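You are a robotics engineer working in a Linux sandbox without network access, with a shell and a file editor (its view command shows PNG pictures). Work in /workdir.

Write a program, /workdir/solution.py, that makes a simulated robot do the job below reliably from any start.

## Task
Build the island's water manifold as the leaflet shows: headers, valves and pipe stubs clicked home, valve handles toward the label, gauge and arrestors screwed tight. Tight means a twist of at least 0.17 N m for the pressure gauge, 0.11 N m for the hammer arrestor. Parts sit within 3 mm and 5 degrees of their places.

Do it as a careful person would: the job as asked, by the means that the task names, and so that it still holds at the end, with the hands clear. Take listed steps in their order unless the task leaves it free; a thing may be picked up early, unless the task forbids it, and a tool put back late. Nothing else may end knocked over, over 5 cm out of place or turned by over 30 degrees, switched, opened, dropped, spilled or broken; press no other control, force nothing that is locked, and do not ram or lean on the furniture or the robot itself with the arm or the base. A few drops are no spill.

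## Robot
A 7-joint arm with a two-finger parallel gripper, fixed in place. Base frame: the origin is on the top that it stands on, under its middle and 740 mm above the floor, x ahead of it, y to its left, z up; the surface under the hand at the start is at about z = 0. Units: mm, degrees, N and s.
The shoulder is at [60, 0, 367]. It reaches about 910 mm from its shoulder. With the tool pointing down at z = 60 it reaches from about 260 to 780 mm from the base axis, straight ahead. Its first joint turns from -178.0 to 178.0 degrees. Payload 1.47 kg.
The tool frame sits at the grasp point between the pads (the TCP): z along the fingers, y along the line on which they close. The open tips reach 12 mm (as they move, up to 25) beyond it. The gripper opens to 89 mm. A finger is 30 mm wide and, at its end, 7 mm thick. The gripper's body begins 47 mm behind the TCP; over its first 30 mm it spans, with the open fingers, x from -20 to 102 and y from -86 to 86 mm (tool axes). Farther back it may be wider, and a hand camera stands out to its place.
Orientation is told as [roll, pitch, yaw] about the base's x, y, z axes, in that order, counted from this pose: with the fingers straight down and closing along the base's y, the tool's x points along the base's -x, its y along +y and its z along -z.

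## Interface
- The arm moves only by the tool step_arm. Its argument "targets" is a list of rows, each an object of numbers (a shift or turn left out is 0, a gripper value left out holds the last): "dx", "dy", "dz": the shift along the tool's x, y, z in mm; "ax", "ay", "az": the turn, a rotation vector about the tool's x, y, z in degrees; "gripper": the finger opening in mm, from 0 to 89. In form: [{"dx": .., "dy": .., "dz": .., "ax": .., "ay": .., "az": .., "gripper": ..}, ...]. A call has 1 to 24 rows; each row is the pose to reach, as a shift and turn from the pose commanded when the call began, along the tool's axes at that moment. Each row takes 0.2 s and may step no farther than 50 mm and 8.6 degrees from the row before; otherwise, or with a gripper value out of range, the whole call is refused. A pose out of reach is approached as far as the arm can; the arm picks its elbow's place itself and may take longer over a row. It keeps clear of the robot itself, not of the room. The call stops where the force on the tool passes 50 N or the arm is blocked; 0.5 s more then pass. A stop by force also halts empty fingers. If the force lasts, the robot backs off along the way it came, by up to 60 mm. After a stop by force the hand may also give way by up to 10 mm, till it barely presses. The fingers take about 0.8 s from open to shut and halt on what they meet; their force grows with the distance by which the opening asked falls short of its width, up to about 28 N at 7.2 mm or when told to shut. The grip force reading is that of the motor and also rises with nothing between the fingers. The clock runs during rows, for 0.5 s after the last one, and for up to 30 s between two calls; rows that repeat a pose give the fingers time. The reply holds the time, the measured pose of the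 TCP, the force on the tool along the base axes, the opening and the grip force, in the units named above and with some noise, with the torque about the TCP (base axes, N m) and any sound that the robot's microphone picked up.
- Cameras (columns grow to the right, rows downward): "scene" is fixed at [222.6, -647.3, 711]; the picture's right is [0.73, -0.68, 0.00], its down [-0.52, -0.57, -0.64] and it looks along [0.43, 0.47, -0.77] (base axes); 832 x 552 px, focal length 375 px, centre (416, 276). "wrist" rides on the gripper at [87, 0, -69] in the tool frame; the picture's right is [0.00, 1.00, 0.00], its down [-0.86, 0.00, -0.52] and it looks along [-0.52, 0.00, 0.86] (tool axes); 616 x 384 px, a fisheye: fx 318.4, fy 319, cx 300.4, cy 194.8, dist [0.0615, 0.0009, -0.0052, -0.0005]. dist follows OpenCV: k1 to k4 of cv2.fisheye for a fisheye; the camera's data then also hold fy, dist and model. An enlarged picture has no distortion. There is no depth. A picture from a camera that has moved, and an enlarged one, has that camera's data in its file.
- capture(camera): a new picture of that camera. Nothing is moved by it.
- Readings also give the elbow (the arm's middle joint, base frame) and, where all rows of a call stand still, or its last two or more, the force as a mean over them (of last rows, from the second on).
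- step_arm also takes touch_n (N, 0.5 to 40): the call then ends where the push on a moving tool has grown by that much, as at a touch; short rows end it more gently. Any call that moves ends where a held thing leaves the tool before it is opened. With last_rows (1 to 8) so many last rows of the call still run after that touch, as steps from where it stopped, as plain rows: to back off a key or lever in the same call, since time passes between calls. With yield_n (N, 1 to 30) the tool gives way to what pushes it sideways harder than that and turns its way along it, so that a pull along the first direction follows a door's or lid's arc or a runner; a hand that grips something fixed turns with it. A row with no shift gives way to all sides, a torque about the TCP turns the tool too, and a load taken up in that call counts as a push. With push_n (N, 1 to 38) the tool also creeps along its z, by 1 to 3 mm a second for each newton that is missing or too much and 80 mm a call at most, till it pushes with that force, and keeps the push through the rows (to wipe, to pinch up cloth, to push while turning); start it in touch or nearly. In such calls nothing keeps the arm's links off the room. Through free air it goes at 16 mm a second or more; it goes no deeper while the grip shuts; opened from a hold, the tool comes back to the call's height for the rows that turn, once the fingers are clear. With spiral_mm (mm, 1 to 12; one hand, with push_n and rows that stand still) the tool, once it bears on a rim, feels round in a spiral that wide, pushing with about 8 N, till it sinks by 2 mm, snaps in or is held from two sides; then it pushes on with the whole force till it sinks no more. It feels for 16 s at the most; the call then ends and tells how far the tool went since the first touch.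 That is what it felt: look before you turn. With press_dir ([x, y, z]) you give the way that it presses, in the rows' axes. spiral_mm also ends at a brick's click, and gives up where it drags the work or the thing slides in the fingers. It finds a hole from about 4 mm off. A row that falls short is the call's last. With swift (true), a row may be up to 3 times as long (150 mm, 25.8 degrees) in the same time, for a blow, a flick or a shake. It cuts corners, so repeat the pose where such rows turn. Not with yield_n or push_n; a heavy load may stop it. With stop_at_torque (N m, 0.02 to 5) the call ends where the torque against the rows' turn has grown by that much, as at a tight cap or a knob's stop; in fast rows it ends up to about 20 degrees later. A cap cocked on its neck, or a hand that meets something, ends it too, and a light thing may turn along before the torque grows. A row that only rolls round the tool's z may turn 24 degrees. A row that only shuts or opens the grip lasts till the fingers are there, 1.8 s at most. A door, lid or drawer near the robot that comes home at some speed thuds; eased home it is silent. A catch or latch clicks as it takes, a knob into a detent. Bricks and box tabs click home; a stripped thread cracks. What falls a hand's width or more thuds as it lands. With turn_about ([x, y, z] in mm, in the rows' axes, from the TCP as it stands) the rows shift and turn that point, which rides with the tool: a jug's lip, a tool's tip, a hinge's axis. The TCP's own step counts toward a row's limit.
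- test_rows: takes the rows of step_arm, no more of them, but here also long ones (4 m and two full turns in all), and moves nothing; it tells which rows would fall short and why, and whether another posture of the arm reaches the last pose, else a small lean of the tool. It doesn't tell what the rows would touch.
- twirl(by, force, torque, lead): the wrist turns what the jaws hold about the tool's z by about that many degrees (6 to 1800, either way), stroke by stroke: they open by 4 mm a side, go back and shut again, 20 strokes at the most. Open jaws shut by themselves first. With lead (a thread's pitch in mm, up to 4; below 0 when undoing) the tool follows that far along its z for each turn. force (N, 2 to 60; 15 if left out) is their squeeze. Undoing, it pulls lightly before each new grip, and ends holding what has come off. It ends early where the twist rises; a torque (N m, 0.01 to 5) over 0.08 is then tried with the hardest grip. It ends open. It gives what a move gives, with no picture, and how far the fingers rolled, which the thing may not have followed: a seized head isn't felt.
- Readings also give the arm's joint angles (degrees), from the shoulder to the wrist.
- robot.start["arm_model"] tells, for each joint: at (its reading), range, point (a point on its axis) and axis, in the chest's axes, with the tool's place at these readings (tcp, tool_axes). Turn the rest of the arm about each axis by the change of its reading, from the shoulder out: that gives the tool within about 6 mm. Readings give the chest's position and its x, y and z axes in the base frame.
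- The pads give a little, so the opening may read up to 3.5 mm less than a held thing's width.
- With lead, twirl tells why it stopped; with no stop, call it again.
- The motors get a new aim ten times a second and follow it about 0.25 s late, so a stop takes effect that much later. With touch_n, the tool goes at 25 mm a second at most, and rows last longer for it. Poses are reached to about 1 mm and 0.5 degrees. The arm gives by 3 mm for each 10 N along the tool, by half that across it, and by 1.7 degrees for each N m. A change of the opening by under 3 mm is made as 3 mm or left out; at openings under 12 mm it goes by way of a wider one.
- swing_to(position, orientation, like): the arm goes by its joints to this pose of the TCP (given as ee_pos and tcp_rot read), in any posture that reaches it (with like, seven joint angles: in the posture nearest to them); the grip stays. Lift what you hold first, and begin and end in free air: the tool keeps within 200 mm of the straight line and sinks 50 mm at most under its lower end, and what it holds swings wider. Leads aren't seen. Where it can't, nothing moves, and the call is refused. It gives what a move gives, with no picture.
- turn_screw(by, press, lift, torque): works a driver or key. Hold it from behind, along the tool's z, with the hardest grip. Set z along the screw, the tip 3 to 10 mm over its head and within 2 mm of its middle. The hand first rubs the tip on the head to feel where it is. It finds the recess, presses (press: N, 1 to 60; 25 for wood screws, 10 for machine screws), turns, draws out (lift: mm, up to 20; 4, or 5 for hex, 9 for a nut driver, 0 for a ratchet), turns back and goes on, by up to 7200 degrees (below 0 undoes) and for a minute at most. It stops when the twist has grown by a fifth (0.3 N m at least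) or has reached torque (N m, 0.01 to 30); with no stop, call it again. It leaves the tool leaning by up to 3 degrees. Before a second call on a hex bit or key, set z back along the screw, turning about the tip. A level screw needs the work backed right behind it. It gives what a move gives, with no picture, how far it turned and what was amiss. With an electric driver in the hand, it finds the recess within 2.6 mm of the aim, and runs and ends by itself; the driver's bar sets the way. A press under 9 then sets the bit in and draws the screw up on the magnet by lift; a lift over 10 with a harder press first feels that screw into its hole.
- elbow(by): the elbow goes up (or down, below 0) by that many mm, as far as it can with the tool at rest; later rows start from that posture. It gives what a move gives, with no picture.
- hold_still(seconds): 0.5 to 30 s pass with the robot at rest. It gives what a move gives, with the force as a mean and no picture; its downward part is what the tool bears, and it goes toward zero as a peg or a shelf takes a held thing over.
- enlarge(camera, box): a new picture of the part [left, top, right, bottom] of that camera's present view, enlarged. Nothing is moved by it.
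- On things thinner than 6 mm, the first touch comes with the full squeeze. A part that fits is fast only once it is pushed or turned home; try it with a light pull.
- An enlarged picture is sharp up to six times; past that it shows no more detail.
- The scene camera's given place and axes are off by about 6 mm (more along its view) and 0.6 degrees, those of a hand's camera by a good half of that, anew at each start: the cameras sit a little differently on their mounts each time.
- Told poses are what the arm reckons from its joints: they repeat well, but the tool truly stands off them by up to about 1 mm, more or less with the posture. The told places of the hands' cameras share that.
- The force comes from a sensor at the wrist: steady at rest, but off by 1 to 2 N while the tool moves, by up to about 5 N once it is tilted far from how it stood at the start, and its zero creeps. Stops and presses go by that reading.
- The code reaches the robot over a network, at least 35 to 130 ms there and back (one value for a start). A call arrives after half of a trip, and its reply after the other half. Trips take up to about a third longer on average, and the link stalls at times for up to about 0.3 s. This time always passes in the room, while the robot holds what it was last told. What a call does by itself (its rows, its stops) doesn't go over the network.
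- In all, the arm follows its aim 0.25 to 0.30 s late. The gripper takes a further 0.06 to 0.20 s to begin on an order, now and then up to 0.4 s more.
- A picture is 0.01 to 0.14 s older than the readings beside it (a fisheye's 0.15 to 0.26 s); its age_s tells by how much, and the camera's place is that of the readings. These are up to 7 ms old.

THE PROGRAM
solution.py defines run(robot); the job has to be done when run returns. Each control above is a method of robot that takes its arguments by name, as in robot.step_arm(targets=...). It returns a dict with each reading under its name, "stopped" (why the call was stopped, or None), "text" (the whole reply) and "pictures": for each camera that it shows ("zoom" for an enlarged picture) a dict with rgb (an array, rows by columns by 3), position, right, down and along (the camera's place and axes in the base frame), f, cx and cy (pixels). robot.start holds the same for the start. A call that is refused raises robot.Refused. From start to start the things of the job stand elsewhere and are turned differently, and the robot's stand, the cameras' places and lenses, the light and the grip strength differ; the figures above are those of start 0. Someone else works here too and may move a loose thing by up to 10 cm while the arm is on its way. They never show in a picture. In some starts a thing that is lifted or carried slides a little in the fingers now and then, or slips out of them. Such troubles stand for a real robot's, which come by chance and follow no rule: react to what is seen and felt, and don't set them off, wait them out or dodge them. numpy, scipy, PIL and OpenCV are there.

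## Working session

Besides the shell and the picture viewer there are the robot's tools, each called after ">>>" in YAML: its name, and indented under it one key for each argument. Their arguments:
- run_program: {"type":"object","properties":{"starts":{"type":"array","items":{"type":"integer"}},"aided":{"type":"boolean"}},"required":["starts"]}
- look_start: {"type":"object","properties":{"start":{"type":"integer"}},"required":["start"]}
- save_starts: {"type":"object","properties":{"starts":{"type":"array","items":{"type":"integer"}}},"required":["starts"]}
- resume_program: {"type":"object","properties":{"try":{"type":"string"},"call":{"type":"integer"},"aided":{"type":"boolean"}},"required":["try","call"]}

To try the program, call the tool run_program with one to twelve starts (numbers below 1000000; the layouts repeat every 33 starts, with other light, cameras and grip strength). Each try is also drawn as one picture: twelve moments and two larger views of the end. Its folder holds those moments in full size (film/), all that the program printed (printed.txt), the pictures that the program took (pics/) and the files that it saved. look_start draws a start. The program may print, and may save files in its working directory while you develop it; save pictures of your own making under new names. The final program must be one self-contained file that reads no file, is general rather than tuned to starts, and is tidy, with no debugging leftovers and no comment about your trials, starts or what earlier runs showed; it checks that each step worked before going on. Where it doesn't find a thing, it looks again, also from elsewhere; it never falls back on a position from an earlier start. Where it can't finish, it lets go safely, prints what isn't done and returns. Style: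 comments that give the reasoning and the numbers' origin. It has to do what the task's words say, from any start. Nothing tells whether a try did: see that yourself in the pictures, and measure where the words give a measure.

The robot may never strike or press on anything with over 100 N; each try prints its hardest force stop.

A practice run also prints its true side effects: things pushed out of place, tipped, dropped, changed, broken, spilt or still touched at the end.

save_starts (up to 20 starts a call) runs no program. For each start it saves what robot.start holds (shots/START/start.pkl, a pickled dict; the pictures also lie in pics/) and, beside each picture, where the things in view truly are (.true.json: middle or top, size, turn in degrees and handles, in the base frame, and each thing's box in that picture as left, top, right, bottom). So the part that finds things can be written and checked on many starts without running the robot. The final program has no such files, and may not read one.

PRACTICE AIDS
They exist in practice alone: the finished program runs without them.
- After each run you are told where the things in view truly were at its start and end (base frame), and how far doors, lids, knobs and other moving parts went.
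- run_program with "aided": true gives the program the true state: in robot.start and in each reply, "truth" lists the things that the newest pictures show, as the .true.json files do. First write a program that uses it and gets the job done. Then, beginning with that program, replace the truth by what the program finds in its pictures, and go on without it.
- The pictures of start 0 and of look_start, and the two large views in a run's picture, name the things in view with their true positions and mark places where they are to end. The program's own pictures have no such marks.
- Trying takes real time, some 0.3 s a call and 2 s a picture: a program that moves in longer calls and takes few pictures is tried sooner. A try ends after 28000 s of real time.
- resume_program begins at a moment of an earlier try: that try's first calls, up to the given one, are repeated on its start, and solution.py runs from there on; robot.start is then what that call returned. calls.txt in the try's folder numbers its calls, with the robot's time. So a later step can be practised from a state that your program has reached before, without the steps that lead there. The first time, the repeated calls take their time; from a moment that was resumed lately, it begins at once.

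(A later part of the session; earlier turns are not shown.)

```bash
cd /workdir && for p in "042_start69 1491.30" "042_start70 572.00" "042_start71 801.60"; do set -- $p; echo "== $1"; grep -n -B6 -A6 "did not close.*t $2" runs/$1/log.txt | cut -c1-190; done
```

```text
== 042_start69
246-red valve candidate [ 515.6 -548.3   13.4] [ 0.7 -0.7  0. ] 0.78 0.82
247-red valve candidate [ 524.4 -558.    30. ] [ 0. -0.  1.] 0.35 0.40
248-found red valve 1 of 1 [ 516. -548.   13.]
249-plan red valve [ 514.8 -547.5   13.2] 1.69 t 1474.00
250-  pick red valve [ 514.9 -547.6   13.2] alone d=[ 0.1 -0.2  0. ] r=[-0.8  1.   0.1] both d=[ 0.  -0.1 -0. ] r=[-0.7  0.8  0. ]
251-  gripped 0.00 of 26.30 aim [0.5 0.3 0.2] F [ 0.8 -0.3 -1.1] tilt 22.27 open 32
252:SETBACK red valve the fingers did not close on the red valve t 1491.30
253-lost sight of red valve [ 514.9 -547.6   13.2]
254-SETBACK red valve something is no longer where it was t 1501.70
255-red valve candidate [ 543.7 -638.5   13.2] [-0.7  0.7 -0. ] 0.92 0.94
256-red valve candidate [ 543.8 -638.5   13.1] [ 0.7 -0.7  0. ] 0.73 0.81
257-red valve candidate [ 551.5 -640.7   29.9] [0. 0. 1.] 0.33 0.46
258-found red valve 1 of 1 [ 544. -639.   13.]
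== 042_start70
128-gauge candidate [253.3  51.4  25.4] [ 0. -1.  0.] 0.26 0.45
129-gauge candidate [ 201.4 -180.9   37. ] [-0.2  0.8  0.6] 0.86 0.43
130-found gauge 1 of 1 [266.  51.  25.]
131-plan arrestor [263.4 340.8  12.4] 0.70 t 540.50
132-  pick arrestor [262.8 341.3  12.3] alone d=[-0.8  0.6 -0. ] r=[-0.   0.  -1.1] both d=[-0.6  0.5 -0.1] r=[-0.   0.1 -1. ]
133-  gripped 0.00 of 25 aim [-0.4 -0.  -0.2] F [0.4 0.2 1. ] tilt 40.02 open 31
134:SETBACK arrestor the fingers did not close on the arrestor t 572.00
135-plan arrestor [485.9 171.2  12.4] 0.44 t 583.60
136-  pick arrestor [485.8 170.2  12.2] alone d=[-0.  -1.1 -0.1] r=[-0.1  0.   0.2] both d=[-0.1 -1.1 -0.2] r=[-0.1  0.   0.2]
137-  gripped 24.80 of 25 aim [-0.2 -0.1 -0.4] F [-0.   1.   0.2] tilt 40.02 open 31
138-  sight red header 0.67 d=[-0.1 -0.9  0.1] r=[0. 0. 0.]
139-  hold arrestor still 216.65 0.79 d=[ 0.4 -1.5  1.1] r=[-0.2  0.1  0. ]
140-  insert arrestor of 8 [0. 0.] F [ 1.4  0.7 -0.3] [0.1 0.5 0.2] d=[0.1 0.5 0.2] r=[-0.1 -0.2  0.2] tilt 49.97
== 042_start71
154-  stroke 1068 0.18 F [-3.5  3.4  1. ] z -0.80
155-  stroke 1071 0.21 F [-2.9  3.2  0.4] z -0.80
156-DONE arrestor t 767.80 cpu 175.66
157-plan red valve [ 269.2 -551.    13.2] 1.18 t 782.60
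158-  pick red valve [ 269.5 -550.9   13.2] alone d=[0.6 0.3 0. ] r=[-0.4  1.   0.1] both d=[0.3 0.2 0. ] r=[ 0.2 -0.1 -0.3]
159-  gripped 0.00 of 26.30 aim [-0.5  0.1  0.5] F [-0.8  0.9  0.2] tilt 29.99 open 32
160:SETBACK red valve the fingers did not close on the red valve t 801.60
161-plan red valve [403.3 -86.8  13.2] 1.27 t 820.40
162-  pick red valve [403.6 -87.   13.3] alone d=[ 0.5 -0.4 -0. ] r=[ 2.6  0.8 -0. ] both d=[ 0.3 -0.2  0. ] r=[ 1.   0.1 -0.2]
163-  gripped 25.20 of 26.30 aim [-0.3 -0.   0.3] F [-0.9  0.1  0.9] tilt 19.98 open 32
164-  sight red header 0.65 d=[-0.4 -0.6 -0.1] r=[0. 0. 0.]
165-  hold red valve still 246.93 0.75 d=[ 1.1  0.  -0.4] r=[ 0.7 -0.1  0.1]
166-  insert red valve of 20 [0. 0.] F [ 1.  -1.   9.1] [ 0.1 -0.1 14.6] d=[-0.3  0.2 12.4] r=[ 0.  -0.3 -0.1] tilt 69.65
```

```bash
cd /workdir && for p in "042_start71 790 803" "042_start70 562 574"; do set -- $p; echo "== $1"; awk -v a=$2 -v b=$3 '$1>=a && $1<=b' runs/$1/trace.txt | cut -c1-200; done; grep -n "red valve" runs/042_start71/log.txt | cut -c1-170 | head -30
```

```text
== 042_start71
790.30 swing_to   [ 255.5 -519.9  168.8] e [0.1 0.4 0.3] F [-0.3  0.4  0.1] M [-3. -3.  3.] w 49.90 q [-79  21   7 135  -8  -6   0] 
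791.30 swing_to   [ 254.8 -521.9  101.6] e [ 0.2 -0.9  0.4] F [-0.4  0.9  0.4] M [-9. -5.  2.] w 49.90 q [-76  33   4 132  -8 -14   0] 
792.40 hold_still   [ 255.  -521.2  101.5] e [ 0.4 -0.2  0.3] F [-0.4  0.8  0.4] M [-7. -5.  2.] w 49.90 q [-76  32   4 132  -8 -14   0] 
793.80 step_arm 1  [ 255.  -521.3  101.4] e [ 0.4 -0.3  0.2] F [-0.4  0.9  0.4] M [-7. -6.  3.] w 31.90 q [-77  33   5 132  -9 -14  -1] 
796.00 step_arm 8 {'touch_n': 6} [ 254.7 -521.2   62.9] e [-0.4 -0.5 -0.3] F [-0.5  0.9  0. ] M [-10.  -6.   3.] w 31.90 q [-75  40   3 130  -8 -19  -1] 
799.20 step_arm 13 {'touch_n': 5} [ 255.3 -520.8   31.9] e [ 0.2 -0.1  0.7] F [-0.8  0.8  0.2] M [-6. -9.  5.] w 31.90 q [-74  45   2 127  -7 -22  -1] 
800.50 step_arm 1  [ 255.2 -520.8   31.9] e [ 0.1 -0.1  0.7] F [-0.8  0.9  0.2] M [ -6. -10.   6.] w 0.00 q [-74  45   2 127  -7 -22  -1] 
801.60 step_arm 1  [ 255.2 -520.8   31.8] e [ 0.1 -0.1  0.6] F [-0.8  0.9  0.2] M [-11. -10.   5.] w 31.90 q [-74  45   2 127  -7 -22  -1] 
== 042_start70
562.30 hold_still   [281.1 351.4 100.7] e [-0.4 -0.  -0.2] F [0.4 0.1 0.9] M [ 8.  3. -7.] w 50.00 q [  27   44   27  102   -4   76 -154] 
564.00 step_arm 1  [281.2 351.4 100.7] e [-0.3 -0.  -0.2] F [0.4 0.1 0.9] M [ 9.  2. -7.] w 30.70 q [  27   44   27  102   -4   76 -154] 
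566.20 step_arm 8 {'touch_n': 6} [281.4 351.2  63. ] e [ 0.3 -0.5  0.1] F [0.4 0.  1.2] M [10.  0. -7.] w 30.70 q [  28   49   26  101   -5   72 -154] 
569.50 step_arm 13 {'touch_n': 5} [280.7 351.5  31. ] e [-0.4 -0.2  0.1] F [0.4 0.2 1. ] M [ 8.  1. -6.] w 30.70 q [  29   53   25  100   -6   69 -154] 
570.80 step_arm 1  [280.6 351.5  31. ] e [-0.5 -0.2  0.1] F [0.4 0.2 1. ] M [ 7.  1. -5.] w 0.00 q [  29   53   25  100   -6   69 -154] 
572.00 step_arm 1  [280.6 351.5  31. ] e [-0.5 -0.2  0.1] F [0.3 0.2 1.1] M [ 8.  0. -5.] w 30.70 q [  29   53   25  100   -6   69 -154] 
31:red valve candidate [ 270.  -551.8   15.3] [-0.4  0.9 -0. ] 0.89 0.88
32:red valve candidate [404.8 -86.8  12.7] [ 0.9  0.3 -0. ] 0.89 0.75
33:red valve candidate [ 270.1 -552.2   15. ] [ 0.4 -0.9  0. ] 0.72 0.77
34:red valve candidate [404.9 -87.   12.8] [-0.9 -0.3  0. ] 0.76 0.68
35:found red valve 2 of 2 [ 270. -552.   15.] [405. -87.  13.]
157:plan red valve [ 269.2 -551.    13.2] 1.18 t 782.60
158:  pick red valve [ 269.5 -550.9   13.2] alone d=[0.6 0.3 0. ] r=[-0.4  1.   0.1] both d=[0.3 0.2 0. ] r=[ 0.2 -0.1 -0.3]
160:SETBACK red valve the fingers did not close on the red valve t 801.60
161:plan red valve [403.3 -86.8  13.2] 1.27 t 820.40
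162:  pick red valve [403.6 -87.   13.3] alone d=[ 0.5 -0.4 -0. ] r=[ 2.6  0.8 -0. ] both d=[ 0.3 -0.2  0. ] r=[ 1.   0.1 -0.2]
165:  hold red valve still 246.93 0.75 d=[ 1.1  0.  -0.4] r=[ 0.7 -0.1  0.1]
166:  insert red valve of 20 [0. 0.] F [ 1.  -1.   9.1] [ 0.1 -0.1 14.6] d=[-0.3  0.2 12.4] r=[ 0.  -0.3 -0.1] tilt 69.65
173:  measure red valve 1 0.84 d=[-1.2 -0.2  0.8] r=[-0.1  0.1  1.1]
175:DONE red valve t 927.00 cpu 196.02
225:lost sight of red valve [ 269.5 -550.9   13.2]
226:SETBACK red valve something is no longer where it was t 1264.10
227:red valve candidate [ 231. -466.   13.] [-0.4  0.9  0. ] 0.82 0.98
228:red valve candidate [ 231.  -466.1   13. ] [ 0.4 -0.9 -0. ] 0.68 0.85
229:red valve candidate [ 227.3 -460.6   29.8] [0. 0. 1.] 0.34 0.46
230:found red valve 1 of 1 [ 231. -466.   13.]
231:plan red valve [ 231.  -466.8   13.2] 1.30 t 1275.40
232:  pick red valve [ 231.4 -466.6   13.2] alone d=[0.7 0.3 0. ] r=[-0.4  1.   0.1] both d=[0.4 0.2 0.1] r=[ 0.1  0.  -0.5]
235:  hold red valve still 241.16 0.72 d=[ 1.3 -0.9  0.9] r=[ 0.5 -0.1  0.2]
236:  insert red valve of 20 [0. 0.] F [ 0.7 -1.3  3.3] [-0.6 -0.2 14. ] d=[-0.2 -0.3 12.2] r=[-0.1 -0.2 -0.1] tilt 59.73
239:  measure red valve 1 0.37 d=[-1.  -0.3  1. ] r=[-0.3  0.4  0. ]
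240:  measure red valve 2 0.83 d=[-1.  -0.2  0.9] r=[-0.7  0.3  0.2]
242:DONE red valve t 1350.10 cpu 258.87
290:  sight red valve 0.78 d=[-0.4 -0.4  0.1] r=[0. 0. 0.]
297:  measure red valve 1 0.94 d=[-0.7  0.2  0. ] r=[ 0.2 -0.1  0.4]
303:  sight red valve 0.67 d=[-0.2 -0.2  0. ] r=[0. 0. 0.]
```

```bash
cd /workdir && ls src && cat src/00* 2>/dev/null; cat dev/build.py; cat src/10_geometry.py src/20_models.py
```

```text
05_debug.py
10_geometry.py
20_models.py
30_vision.py
35_search.py
40_kinematics.py
45_grasps.py
50_planning.py
60_arm.py
70_bench.py
80_job.py
import sys,glob
src=''.join(open(f).read() for f in sorted(glob.glob('/workdir/src/*.py')))
if 'final' in sys.argv: src=''.join(l for l in src.splitlines(True) if '#DBG' not in l)
open('/workdir/solution.py','w').write(src); compile(src,'s','exec'); print(len(src.splitlines()),'lines')
import contextlib
import functools
import itertools

import cv2
import numpy as np
from scipy.ndimage import distance_transform_edt, map_coordinates
from scipy.spatial import ConvexHull, cKDTree
from scipy.spatial.transform import Rotation

# ---------------------------------------------------------------------------------------------
# Poses (4 x 4 matrices; mm and degrees)
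# ---------------------------------------------------------------------------------------------

X, Y, Z = np.eye(3)


def unit(v):
    v = np.asarray(v, float)
    return v / (np.linalg.norm(v, axis=-1, keepdims=True) + 1e-12)


def heading(degrees):
    """The level unit vector at this azimuth."""
    return np.array([np.cos(np.radians(degrees)), np.sin(np.radians(degrees)), 0.0])


def azimuth(v):
    return np.degrees(np.arctan2(v[1], v[0]))


def angle_between(a, b):
    return np.degrees(np.arccos(np.clip(unit(a) @ unit(b), -1, 1)))


def pose(position=(0, 0, 0), rotation=np.eye(3)):
    T = np.eye(4)
    T[:3, :3], T[:3, 3] = rotation, position
    return T


def turn(axis, degrees, about=(0, 0, 0)):
    """The turn about a line through a point."""
    R = Rotation.from_rotvec(np.asarray(axis, float) * np.radians(degrees)).as_matrix()
    return pose(about - R @ about, R)


def frame(position, z, x):
    """The pose with this z axis, and its x axis as near to x as can be."""
    z = unit(z)
    x = unit(np.asarray(x, float) - z * (z @ x))
    return pose(position, np.column_stack([x, np.cross(z, x), z]))


def inverse(T):
    return pose(-T[:3, :3].T @ T[:3, 3], T[:3, :3].T)


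def carry(T, points):
    return np.asarray(points, float) @ T[:3, :3].T + T[:3, 3]


def shifted(T, by):
    return pose(by) @ T


def rotation_vector(T):
    return Rotation.from_matrix(T[:3, :3]).as_rotvec(degrees=True)


def blend(A, B, share):
    """The pose that lies this share of the straight way from A to B."""
    step = inverse(A) @ B
    part = Rotation.from_rotvec(rotation_vector(step) * share, degrees=True).as_matrix()
    return A @ pose(step[:3, 3] * share, part)


def ramp(value, zero, one):
    """Rises from 0 to 1 as value goes from zero to one."""
    return np.clip((value - zero) / (one - zero), 0, 1)


class Solid:
    """A convex piece of a thing, in one colour."""

    def __init__(self, colour, corners):
        self.colour = colour
        self.corners = np.asarray(corners, float)
        self.planes = np.unique(ConvexHull(self.corners).equations.round(4), axis=0)
        self.middle = (self.corners.min(0) + self.corners.max(0)) / 2
        self.radius = np.linalg.norm(self.corners - self.middle, axis=1).max()

    def outside(self, points):
        """How far each point lies outside the piece (a little too low off its edges)."""
        return (points @ self.planes[:, :3].T + self.planes[:, 3]).max(1)

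    def surface(self, spacing):
        """Points all over the piece, about this far apart."""
        axes = [np.linspace(low, high, int((high - low) / spacing) + 2)
                for low, high in zip(self.corners.min(0), self.corners.max(0))]
        points = np.stack(np.meshgrid(*axes), -1).reshape(-1, 3)
        points = points[np.abs(self.outside(points)) < spacing / 2]
        for _ in range(2):
            gaps = points @ self.planes[:, :3].T + self.planes[:, 3]
            points = points - gaps.max(1)[:, None] * self.planes[gaps.argmax(1), :3]
        return points

    def distance(self, origins, directions):
        """How far each ray goes till it enters the piece; inf where it misses."""
        origins, directions = np.broadcast_arrays(origins, directions)
        found = np.full(len(origins), np.inf)
        near = np.linalg.norm(np.cross(self.middle - origins, directions), axis=1) < self.radius
        slope = directions[near] @ self.planes[:, :3].T
        slope[np.abs(slope) < 1e-9] = 1e-9
        reach = -(origins[near] @ self.planes[:, :3].T + self.planes[:, 3]) / slope
        enter = np.where(slope < 0, reach, -np.inf).max(1)
        leave = np.where(slope > 0, reach, np.inf).min(1)
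        found[near] = np.where((enter < leave) & (enter > 0), enter, np.inf)
        return found


def lathe(colour, profile, origin=(0, 0, 0), axis=Z, sides=24):
    """A turned piece from (height, radius) pairs."""
    a = np.arange(sides) * 2 * np.pi / sides
    rings = [np.column_stack([r * np.cos(a), r * np.sin(a), np.full(sides, h)]) for h, r in profile]
    return Solid(colour, carry(frame(origin, axis, np.roll(axis, 1)), np.vstack(rings)))


def box(colour, xs, ys, zs):
    return Solid(colour, list(itertools.product(xs, ys, zs)))


def first_hit(bodies, origins, directions):
    """For each ray: the distance to the nearest piece of (solids, pose) pairs, and its number, or -1."""
    distances = [np.full(len(np.broadcast_arrays(origins, directions)[0]), np.inf)]
    for solids, T in bodies:
        own_origins, own_directions = carry(inverse(T), origins), directions @ T[:3, :3]
        distances += [solid.distance(own_origins, own_directions) for solid in solids]
    distances = np.array(distances)
    return distances.min(0), distances.argmin(0) - 1


# ---------------------------------------------------------------------------------------------
# The shapes of the things, measured from close pictures (mm)
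# ---------------------------------------------------------------------------------------------

# Board frame: origin in the middle of its top, x along the headers toward their caps, y away from
# the ISLAND WATER label. The leaflet has the cold (blue) header next to that label, both brass
# inlets at the COLD and HOT tags, and the gauge on the cold header's outer port.
BOARD_TOP = 18
ROW = {"blue": -40.4, "red": 60.1}
CLIPS = {"blue": (-88, 96), "red": (-14, 96)}
PORTS = {"blue": (-123, -53), "red": (-53,)}
SPIGOTS = {"blue": (5, 65, 125), "red": (65, 125)}
HEADER_MIDDLE = {"blue": -6, "red": 31}
HEADER_LENGTH = {"blue": 308, "red": 236}
CLIP_FLOOR = 3
TUBE_HEIGHT = 21  # of a header's axis over the foot of its collars
PORT_TOP, SPIGOT_TOP = 30, 41  # over that axis


def board_shape():
    solids = [box("wood", (-180, 180), (-108, 108), (-BOARD_TOP, 0)),
              box("white", (-75.3, 75.5), (-104, -79.8), (0, 0.3)),
              box("blue", (-138.3, -93), (-101.9, -81.9), (0, 0.3)),
              box("red", (-134, -89), (50.1, 70.1), (0, 0.3))]
    wall = ((27, 0), (27, 24), (23.5, 24), (20.5, 18), (20.5, 0))
    for colour, y in ROW.items():
        for x in CLIPS[colour]:
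            ends = (x - 13.4, x + 13.4)
            solids.append(box("black", ends, (y - 27, y + 27), (0, 9.5)))
            solids += [Solid("black", [(end, y + side * b, h) for end in ends for b, h in wall])
                       for side in (-1, 1)]
    return solids


def header_shape(colour):
    """Origin on the tube's axis at half its length; x toward the cap, z along the spigots."""
    half, middle = HEADER_LENGTH[colour] / 2, HEADER_MIDDLE[colour]
    solids = [lathe("copper", [(12.6 - half, 14.2), (half - 10, 14.2)], axis=X),
              lathe("copper", [(half - 10, 15.2), (half, 15.2)], axis=X),
              lathe("brass", [(-half, 11), (12.6 - half, 11)], axis=X)]
    solids += [box(colour, (x - middle - 7.7, x - middle + 7.7), (-19.8, 19.8), (-TUBE_HEIGHT, 18.5))
               for x in CLIPS[colour]]
    solids += [lathe("brass", [(8, 11.8), (PORT_TOP, 11.8)], (x - middle, 0, 0)) for x in PORTS[colour]]
    for x in SPIGOTS[colour]:
        foot = (x - middle, 0, 0)
        solids += [lathe("copper", [(8, 11), (19, 11), (22, 8)], foot),
                   lathe("copper", [(22, 7.9), (SPIGOT_TOP - 1.5, 7.9), (SPIGOT_TOP, 7)], foot)]
    return solids


def valve_shape(colour):
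    """Origin in the middle; z along the bore, x toward the handle."""
    cuff = np.array([(8.3, 12), (9.8, 13.15), (28.8, 13.15), (30, 12.2)])
    return [lathe(colour, cuff), lathe(colour, cuff * [-1, 1]),
            lathe("brass", [(-8.3, 11.4), (0, 12.3), (8.3, 11.4)]),
            lathe("brass", [(9, 3.9), (18.5, 3.9)], axis=X, sides=8),
            lathe(colour, [(-14, 2.6), (-12, 4.8), (12, 4.8), (14, 2.6)], (23, 0, 0), Y, sides=8)]


def stub_shape(colour):
    """Origin in the middle; z along the pipe."""
    return [lathe(colour, [(-40, 8), (40, 8)])]


def arrestor_shape():
    """Origin in the middle; the thread is at the lower end of z."""
    return [lathe("copper", [(-29, 9), (-24, 12.5), (41, 12.5), (47, 10), (49, 6)]),
            lathe("brass", [(-38, 9.6), (-29, 9.6)]),
            lathe("brass", [(-49, 5), (-47.5, 6.4), (-38, 6.4)])]


def gauge_shape():
    """Origin in the middle; the thread is at the lower end of z, the dial at the upper."""
    return [lathe("black", [(1.5, 25), (20, 25)]),
            lathe("plain", [(20, 25.4), (25, 25.4)]),
            lathe("white", [(25, 25.4), (25.5, 25.4)]),
            lathe("brass", [(-6.3, 5.6), (1.5, 5.6)]),
            lathe("brass", [(-14.8, 9.5), (-6.3, 9.5)]),
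            lathe("brass", [(-25.5, 5), (-24, 6.3), (-14.8, 6.3)])]


def leaflet_shape():
    """Origin under the middle of the sheet's lower edge; y toward the struts behind it."""
    return [Solid("white", [(x, y + d, z) for x in (-210, 210) for y, z in ((0, 0), (146, 265))
                            for d in (0, 3)]),
            box("white", (-210, 210), (0, 193), (0, 2)),
            Solid("plain", [(x, y, z) for x in (-130, 130) for y, z in ((6, 2), (120, 205), (190, 2))])]


class Kind:
    """A kind of thing: its shape, how many there are, and the ways in which it can rest.

    A rest is its pose on a surface at z = 0, up to a shift on that surface and a turn about z.
    """

    def __init__(self, name, colour, count, solids, tips, rare_tips=(), foot=0):
        self.name, self.colour, self.count, self.solids = name, colour, count, solids
        self.corners = np.vstack([solid.corners for solid in solids])
        self.radius = np.linalg.norm(np.ptp(self.corners, axis=0)) / 2
        self.spacing = np.clip(self.radius / 40, 3, 6)
        self.round = name in ("gauge", "arrestor", "stub")  # turning it about its z changes nothing
        # Its ends look alike, but only the lower one, as it is laid out, grips in its seat.
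        self.two_ended = name in ("valve", "stub")
        self.rests = [self.resting(tip, foot) for tip in tips] + [self.resting(tip) for tip in rare_tips]
        self.usual = len(tips)
        # The rests in which it may be set down on the way.
        perches = {"header": tips, "gauge": [LYING, UPRIGHT], "stub": [UPRIGHT, LYING],
                   "valve": [tips[0], tips[0] @ END_OVER_END]}
        self.perches = [self.resting(tip) for tip in perches.get(name, tips[:1])]

    def __str__(self):
        return f"{self.colour} {self.name}".strip()

    def resting(self, tip, foot=0):
        return shifted(tip, Z * (foot - carry(tip, self.corners)[:, 2].min()))

    def points(self):
        return np.vstack([solid.surface(self.spacing) for solid in self.solids])


UPRIGHT, LYING = np.eye(4), turn(X, 90)
END_OVER_END = turn(X, 180)  # leaves a valve or a stub looking as it did
BOARD = Kind("board", "", 1, board_shape(), [UPRIGHT])
LEAFLET = Kind("leaflet", "", 1, leaflet_shape(), [UPRIGHT])
PIPE_HOLDER = Kind("pipe holder", "", 1, [box("wood", (-125, 125), (-25, 25), (0, 30))], [UPRIGHT])
GAUGE_HOLDER = Kind("gauge holder", "", 1, [box("wood", (-100, 100), (-22, 22), (0, 24))], [UPRIGHT])
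# The gauge stands on its stem, lies on its dial, leans on stem and rim, or stands on its rim.
GAUGE = Kind("gauge", "", 1, gauge_shape(), [UPRIGHT, turn(X, 180)], [turn(X, 54.5), LYING])
ARRESTOR = Kind("arrestor", "", 2, arrestor_shape(), [LYING, UPRIGHT])
HEADERS, VALVES, STUBS = {}, {}, {}
for _colour, _places in SPIGOTS.items():
    HEADERS[_colour] = Kind("header", _colour, 1, header_shape(_colour), [UPRIGHT, LYING, turn(X, -90)])
    # A valve rolls till the end of its handle's bar meets the bench, 3 degrees short of level.
    VALVES[_colour] = Kind("valve", _colour, len(_places), valve_shape(_colour),
                           [turn(Y, -3) @ LYING, UPRIGHT])
    # The floor of the holder's holes is 8 mm over the bench.
    STUBS[_colour] = Kind("stub", _colour, len(_places), stub_shape(_colour), [UPRIGHT],
                          [LYING, UPRIGHT], foot=8)
# Large things come first, since they hide, or look in part like, the small ones.
KINDS = [BOARD, LEAFLET, *HEADERS.values(), PIPE_HOLDER, GAUGE_HOLDER, *VALVES.values(),
         *STUBS.values(), ARRESTOR, GAUGE]


def fingertip(width):
    """How far the tips reach past the TCP: they ride on 55 mm links, 12 mm out when fully open."""
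    return np.sqrt(55 ** 2 - (width / 2 - 9) ** 2) - 30


@functools.cache
def finger_shapes(width):
    """Both fingers and their links in the tool frame, at this opening."""
    inner, tip = width / 2, fingertip(width)
    swing = np.arcsin((inner - 9) / 55) + np.radians(25.5)
    knuckle = (35 + 57 * np.sin(swing), -91 + 57 * np.cos(swing))
    profiles = [[(inner, tip), (inner + 7, tip), (inner + 7, tip - 8), (inner, tip - 8)],
                [(inner, tip - 8), (inner + 11, tip - 8), (inner + 14, tip - 40), (inner, tip - 40)],
                [(inner + 2, tip - 40), (inner + 17, tip - 37), (inner + 33, tip - 56), knuckle,
                 (knuckle[0], knuckle[1] - 12), (42, -98), (12, -76)]]
    return [Solid("plain", [(x, side * y, z) for x in (-15, 15) for y, z in profile])
            for profile in profiles for side in (-1, 1)]


# The gripper's body, its flange with the cable's plug, the box on its back, the camera on its arm.
HAND_BODY = [Solid("plain", [(sx * x, sy * y, z) for sx in (-1, 1) for sy in (-1, 1)
                             for x, y, z in ((22, 40, -47), (30, 51, -80), (37, 51, -150))]),
             box("plain", (-42, 42), (-58, 42), (-190, -150)),
             box("plain", (-56, -30), (-30, 30), (-122, -78)),
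             Solid("plain", [(x, y, z) for y in (-24, 24) for x, z in (
                 (66, -78), (103, -55), (119, -82), (82, -106), (30, -160), (30, -135))])]
CAMERA = frame((87, 0, -69), (-0.517, 0, 0.856), Y)
# The robot's own stand: plate, post under it, column and the pole at its back.
PLATE = box("plain", (-137, 137.5), (-131.5, 215.5), (68, 103))
STAND = [PLATE, lathe("plain", [(0, 92), (68, 92)]), lathe("plain", [(103, 66), (440, 66)], (60, 0, 0)),
         lathe("plain", [(103, 36), (900, 36)], (-100, 170, 0))]
```

```bash
cd /workdir && cat src/30_vision.py
```

```text
# ---------------------------------------------------------------------------------------------
# Seeing
# ---------------------------------------------------------------------------------------------

MATERIALS = ["blue", "red", "copper", "brass", "wood", "white", "black"]


def colour_share(colour, rgb):
    """How much (0 to 1) white-balanced pixels look like this material.

    Measured hues: red -5 to 8, copper 12 to 26, brass 33 to 46, blue near 215. Wood shares the
    hue of brass, but its saturation stays under 0.5; the bench's stays under 0.2.
    """
    hsv = cv2.cvtColor(np.float32(rgb).reshape(1, -1, 3), cv2.COLOR_RGB2HSV).reshape(rgb.shape)
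    hue, saturation, value = (hsv[..., 0] + 60) % 360 - 60, hsv[..., 1], hsv[..., 2]
    hues, saturations = {
        "blue": ((185, 200, 235, 250), (0.17, 0.35, 1.1, 1.2)),
        "red": ((-30, -15, 7, 12), (0.22, 0.42, 1.1, 1.2)),
        "copper": ((7, 12, 26, 31), (0.30, 0.50, 1.1, 1.2)),
        "brass": ((25, 31, 52, 62), (0.46, 0.58, 1.1, 1.2)),
        "wood": ((22, 28, 42, 52), (0.17, 0.27, 0.52, 0.62)),
        "grey": ((-99, -98, 398, 399), (-1, -0.9, 0.17, 0.28)),
    }[colour]
    return (ramp(hue, *hues[:2]) * ramp(hue, hues[3], hues[2])
            * ramp(saturation, *saturations[:2]) * ramp(saturation, saturations[3], saturations[2])
            * ramp(value, 12, 30))


def edge_share(colour, inside, outside):
    """How much (0 to 1) a pair of colours looks like the rim of a piece of this material."""
    light_in, light_out = inside.mean(-1) + 4, outside.mean(-1) + 4
    if colour == "black":
        return ramp(light_in / light_out, 0.96, 0.76) * ramp(np.ptp(inside, axis=-1), 40, 22)
    if colour == "white":
        paler = ramp(inside.min(-1) / (outside.min(-1) + 4), 1.05, 1.3)
        return paler * colour_share("grey", inside)
    own, other = colour_share(colour, inside), colour_share(colour, outside)
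    if colour in ("copper", "brass"):
        # Glare on metal is no rim, but metal in glare against a darker ground is one.
        other = np.maximum(other, ramp(light_out / light_in, 1.15, 1.5) * ramp(light_out, 170, 215))
        own = np.maximum(own, 0.5 * ramp(light_in, 205, 235))
    return np.clip(own - other, 0, 1)


class View:
    """A picture, with its camera's place corrected by the calibration."""

    def __init__(self, picture, carrier, mount, grey, hiders):
        axes = np.column_stack([picture["right"], picture["down"], picture["along"]])
        self.told = pose(picture["position"], Rotation.from_matrix(axes).as_matrix())
        self.picture, self.carrier = picture, carrier
        self.correct(mount)
        self.focal = np.array([picture["f"], picture.get("fy", picture["f"])])
        self.centre = np.array([picture["cx"], picture["cy"]]) - 0.5  # pixels count from a corner
        self.bend = picture.get("dist")
        self.rgb = np.float32(picture["rgb"] / grey)
        self.smooth = cv2.GaussianBlur(self.rgb, (0, 0), 0.8)
        self.size = np.array(self.rgb.shape[1::-1])
        self.hiders = list(hiders)  # (solids, pose) of the fingers and what else is in the way

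    def correct(self, mount):
        """mount takes the camera from its told place to its true one, in its carrier's frame."""
        self.pose = self.carrier @ mount @ inverse(self.carrier) @ self.told

    @property
    def eye(self):
        return self.pose[:3, 3]

    def bent(self, angle):
        """OpenCV's fisheye model: the factor by which it stretches an angle off the axis."""
        return np.polyval(np.r_[self.bend[::-1], 1], angle * angle)

    def pixels(self, points):
        own = (np.asarray(points, float) - self.eye) @ self.pose[:3, :3]
        if self.bend is None:
            return own[..., :2] / np.maximum(own[..., 2:], 1) * self.focal + self.centre
        off = np.hypot(own[..., 0], own[..., 1]) + 1e-9
        angle = np.minimum(np.arctan2(off, own[..., 2]), 1.5)
        return own[..., :2] * (angle * self.bent(angle) / off)[..., None] * self.focal + self.centre

    def rays(self, pixels):
        flat = (np.asarray(pixels, float) - self.centre) / self.focal
        if self.bend is not None:
            off = np.linalg.norm(flat, axis=-1) + 1e-9
            angle = off
            for _ in range(6):
                angle = off / self.bent(angle)
            flat = flat * (np.tan(angle) / off)[..., None]
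        return unit(np.concatenate([flat, np.ones_like(flat[..., :1])], -1)) @ self.pose[:3, :3].T

    def on_level(self, pixels, height):
        rays = self.rays(pixels)
        return self.eye + rays * ((height - self.eye[2]) / np.minimum(rays[..., 2:], -0.01))

    def shows(self, pixels, margin=3):
        return ((pixels >= margin) & (pixels < self.size - 1 - margin)).all(-1)

    def covered(self, bodies):
        """The pixels that these (solids, pose) pairs take up, found on a coarser grid."""
        columns, rows = (np.arange(1, size, 3) for size in self.size)
        rays = self.rays(np.stack(np.meshgrid(columns, rows), -1).reshape(-1, 2))
        hit = first_hit(bodies, self.eye, rays)[1].reshape(len(rows), -1) >= 0
        return cv2.resize(np.uint8(hit), tuple(self.size), interpolation=cv2.INTER_NEAREST) > 0

    def maps(self):
        """For each material, how much each pixel shows it; NaN where the view is blocked.

        White and black count against their surroundings: by a factor of 1.35 and 1.6 in full.
        """
        maps = np.array([colour_share(material, self.smooth) for material in MATERIALS[:-2]]
                        + [np.log(self.smooth.min(-1) + 4) / np.log(1.35),
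                           -np.log(self.smooth.max(-1) + 4) / np.log(1.6)], np.float32)
        maps[-2] = cv2.morphologyEx(maps[-2], cv2.MORPH_CLOSE, np.ones((5, 5)))  # bridges print
        maps[:, self.covered(self.hiders)] = maps[:, [0, -1]] = maps[:, :, [0, -1]] = np.nan
        return maps

    def unexplained(self):
        """The pixels in which a thing may yet be found: within reach, not seen at too flat a slant."""
        ground = self.on_level(np.moveaxis(np.indices(self.size[::-1])[::-1], 0, -1), 0)
        return (np.isfinite(self.maps[0]) & (np.linalg.norm(ground - self.eye, axis=-1) < 1.7 * self.eye[2])
                & (np.linalg.norm(ground[..., :2], axis=-1) < 1100) & (ground[..., 0] > -150))

    def strike_out(self, things):
        """Takes the colours of these things out of the search. Things may lie on wood, though."""
        wood = [([solid for solid in thing.kind.solids if solid.colour == "wood"], thing.pose) for thing in things]
        rest = [([solid for solid in thing.kind.solids if solid.colour != "wood"], thing.pose) for thing in things]
        taken = self.covered(rest)
        self.maps[:-2, taken] *= 0
        self.maps[MATERIALS.index("wood"), self.covered(wood)] *= 0
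        self.unexplained[taken] = False

    def colours(self, pixels):
        at = [pixels[..., 1], pixels[..., 0]]
        return np.stack([map_coordinates(self.smooth[..., c], at, order=1, mode="nearest")
                         for c in range(3)], -1)


class Outline:
    """The points of a thing's outline that a view should show, and where it does show them.

    A lenient one also counts rims that show only as a change of shade: in glare, in deep shadow,
    or in front of something of the same colour.
    """

    def __init__(self, view, solids, T, others=(), lenient=False):
        self.view, self.lenient = view, lenient
        bodies = [(solids, T)] + list(others) + view.hiders
        palette = np.array([solid.colour for group, _ in bodies for solid in group] + [""])
        to_camera = inverse(view.pose) @ T
        spacing = max(1.5, np.sqrt(sum(solid.radius for solid in solids)) / 7)
        points, tangents, owners = [np.zeros((0, 3))], [np.zeros((0, 3))], [np.zeros(0, int)]
        for number, solid in enumerate(solids):
            own = carry(to_camera, solid.corners)
            if solid.colour == "plain" or own[:, 2].min() < 25:  # the picture cuts off what is nearer
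                continue
            rim = solid.corners[cv2.convexHull(np.float32(own[:, :2] / own[:, 2:]),
                                               returnPoints=False)[:, 0]]
            sides = np.roll(rim, -1, 0) - rim
            ends = np.cumsum(np.linalg.norm(sides, axis=1))
            at = np.arange(spacing / 2, ends[-1], spacing)
            side = np.searchsorted(ends, at)
            points.append(rim[side] + sides[side] - unit(sides[side]) * (ends[side] - at)[:, None])
            tangents.append(unit(sides[side]))
            owners.append(np.full(len(at), number))
        points, tangents, owners = map(np.concatenate, (points, tangents, owners))
        world = carry(T, points)
        pixels = view.pixels(world)
        along = view.pixels(world + 0.2 * tangents @ T[:3, :3].T) - pixels
        normals = unit(along[:, ::-1] * [1, -1])
        depth = np.linalg.norm(world - view.eye, axis=1)
        scale = view.focal[0] / depth  # pixels per mm
        nudge = normals * np.maximum(0.7 * scale, 1.0)[:, None]
        _, inner = first_hit(bodies, view.eye, view.rays(pixels - nudge))
        beyond, outer = first_hit(bodies, view.eye, view.rays(pixels + nudge))
        # An edge that runs along the line of sight is short in the picture, and counts less.
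        weights = np.linalg.norm(along, axis=1) / (0.2 * scale)
        distinct = (palette[outer] != palette[owners]) | (lenient & (beyond > depth + 12))
        keep = (inner == owners) & (beyond > depth - 1.5) & distinct & view.shows(pixels) & (weights > 0.2)
        self.points, self.normals, self.scale = points[keep], normals[keep], scale[keep]
        self.weights, self.palette, self.expected = weights[keep], palette[owners[keep]], pixels[keep]
        self.found, self.strength = self.expected, np.zeros(keep.sum())

    def search(self, reach):
        """Looks across the outline, this many mm each way, for the rim of each piece."""
        if not len(self.points):
            return self
        half = max(3.0, reach * np.median(self.scale))
        step = max(0.5, half / 24)
        offsets = np.arange(-np.ceil(half / step), np.ceil(half / step) + 1) * step
        gap = int(np.ceil(max(1.5, 0.35 * np.median(self.scale)) / step))
        wide = np.arange(-len(offsets) // 2 + 1 - gap, len(offsets) // 2 + 1 + gap) * step
        line = self.view.colours(self.expected[:, None] + wide[:, None] * self.normals[:, None])
        inside, outside = line[:, :-2 * gap], line[:, 2 * gap:]
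        share = np.zeros(inside.shape[:2])
        for colour in set(self.palette):
            rows = self.palette == colour
            share[rows] = edge_share(colour, inside[rows], outside[rows])
        if self.lenient:
            change = np.linalg.norm(inside - outside, axis=2) / (inside + outside + 20).mean(2)
            share = np.maximum(share, 0.3 * ramp(change, 0.08, 0.25))
        slope = np.linalg.norm(np.gradient(line, axis=1), axis=2)[:, gap:-gap]
        merit = share * np.sqrt(slope) * np.exp(-0.5 * (offsets / half) ** 2)
        rows, best = np.arange(len(line)), merit.argmax(1)
        # The materials tell which rim it is; the steepest change of colour tells just where.
        window = np.clip(best[:, None] + np.arange(-gap, gap + 1), 0, len(offsets) - 1)
        steep = slope[rows[:, None], window]
        steep = np.maximum(steep - 0.6 * steep.max(1, keepdims=True), 1e-9)
        offset = (offsets[window] * steep).sum(1) / steep.sum(1)
        self.found = self.expected + offset[:, None] * self.normals
        self.strength = ramp(share[rows, best], 0.1, 0.5) * self.view.shows(self.found)
        return self

    def misfit(self, T):
        """How far (mm) each point of the outline lies from the rim that was found."""
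        off = self.view.pixels(carry(T, self.points)) - self.found
        return (off * self.normals).sum(1) / self.scale

    def matched(self, T):
        """How many of the outline's points have a rim at their place."""
        return (self.weights * self.strength * (np.abs(self.misfit(T)) < np.maximum(0.8, 1.3 / self.scale))).sum()

    def trust(self, T, tolerance):
        tolerance = np.maximum(tolerance, 0.5 / self.scale)
        return self.weights * self.strength / (1 + (self.misfit(T) / tolerance) ** 2)


def refine(outlines, place, doubts, tolerance, start):
    """Gauss-Newton on the numbers that place(numbers) turns into a pose; doubts are their priors."""
    def misfits(numbers):
        T = place(numbers)
        return np.concatenate([outline.misfit(T) for outline in outlines])

    numbers = start.copy()
    for _ in range(3):
        slopes = np.column_stack([misfits(numbers + 0.01 * e) for e in np.eye(len(numbers))])
        now, T = misfits(numbers), place(numbers)
        slopes = (slopes - now[:, None]) / 0.01
        # Neighbouring points err together, so each is worth only a part of a measurement.
        trust = 0.5 * np.concatenate([outline.trust(T, tolerance) for outline in outlines])
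        prior = 1 / np.asarray(doubts, float) ** 2
        numbers -= np.linalg.solve(slopes.T @ (slopes * trust[:, None]) + np.diag(prior),
                                   slopes.T @ (now * trust) + prior * numbers)
    return numbers


def support(outlines, T, least=16):
    """The share of the outline along which the pictures show a rim. Under so many points prove little."""
    return sum(outline.matched(T) for outline in outlines) / max(least, sum(outline.weights.sum() for outline in outlines))


def converge(views, solids, place, doubts, reach, others, lenient=False, start=0):
    """Seeks the rims in ever narrower bands and refines. Returns the numbers and their support."""
    numbers = np.zeros(len(doubts)) + start
    for band in [reach] + [r for r in reach * 0.6 ** np.arange(8) if r > 1.5] + [1.5]:
        T = place(numbers)
        outlines = [Outline(view, solids, T, others, lenient).search(band) for view in views]
        numbers = refine(outlines, place, doubts, band / 4, numbers)
    return numbers, support(outlines, place(numbers))


def fit(views, solids, T, freedoms, reach, others=(), lenient=False):
    """Moves a model till its outline lies on the pictures' rims. Returns its pose and support.

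    A freedom is (axis, point, doubt): a shift along the axis if point is None, else a turn.
    """
    def place(numbers):
        moved = T
        for (axis, point, _), number in zip(freedoms, numbers):
            moved = (pose(axis * number) if point is None else turn(axis, number, point)) @ moved
        return moved

    numbers, met = converge(views, solids, place, [doubt for _, _, doubt in freedoms], reach, others, lenient)
    return place(numbers), met


def calibrate(views, T, others, seat_doubts, board_doubts, shift=(0, 0, 0)):
    """Fits a camera's true seat, from this shift on, and the board together. Returns both, and their support.

    The doubts are those of the seat's place and turn, and of the board's place and turn.
    """
    def mount(numbers):
        return pose(numbers[:3], Rotation.from_rotvec(numbers[3:6], degrees=True).as_matrix())

    def place(numbers):
        for view in views:
            view.correct(mount(numbers))
        return pose(numbers[6:9]) @ turn(Z, numbers[9], T[:3, 3]) @ T

    doubts = np.r_[np.repeat(seat_doubts, 3), board_doubts]
    numbers, met = converge(views, BOARD.solids, place, doubts, 2.5 * seat_doubts[0], others, start=np.pad(shift, (0, 7)))
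    return place(numbers), mount(numbers), met
```

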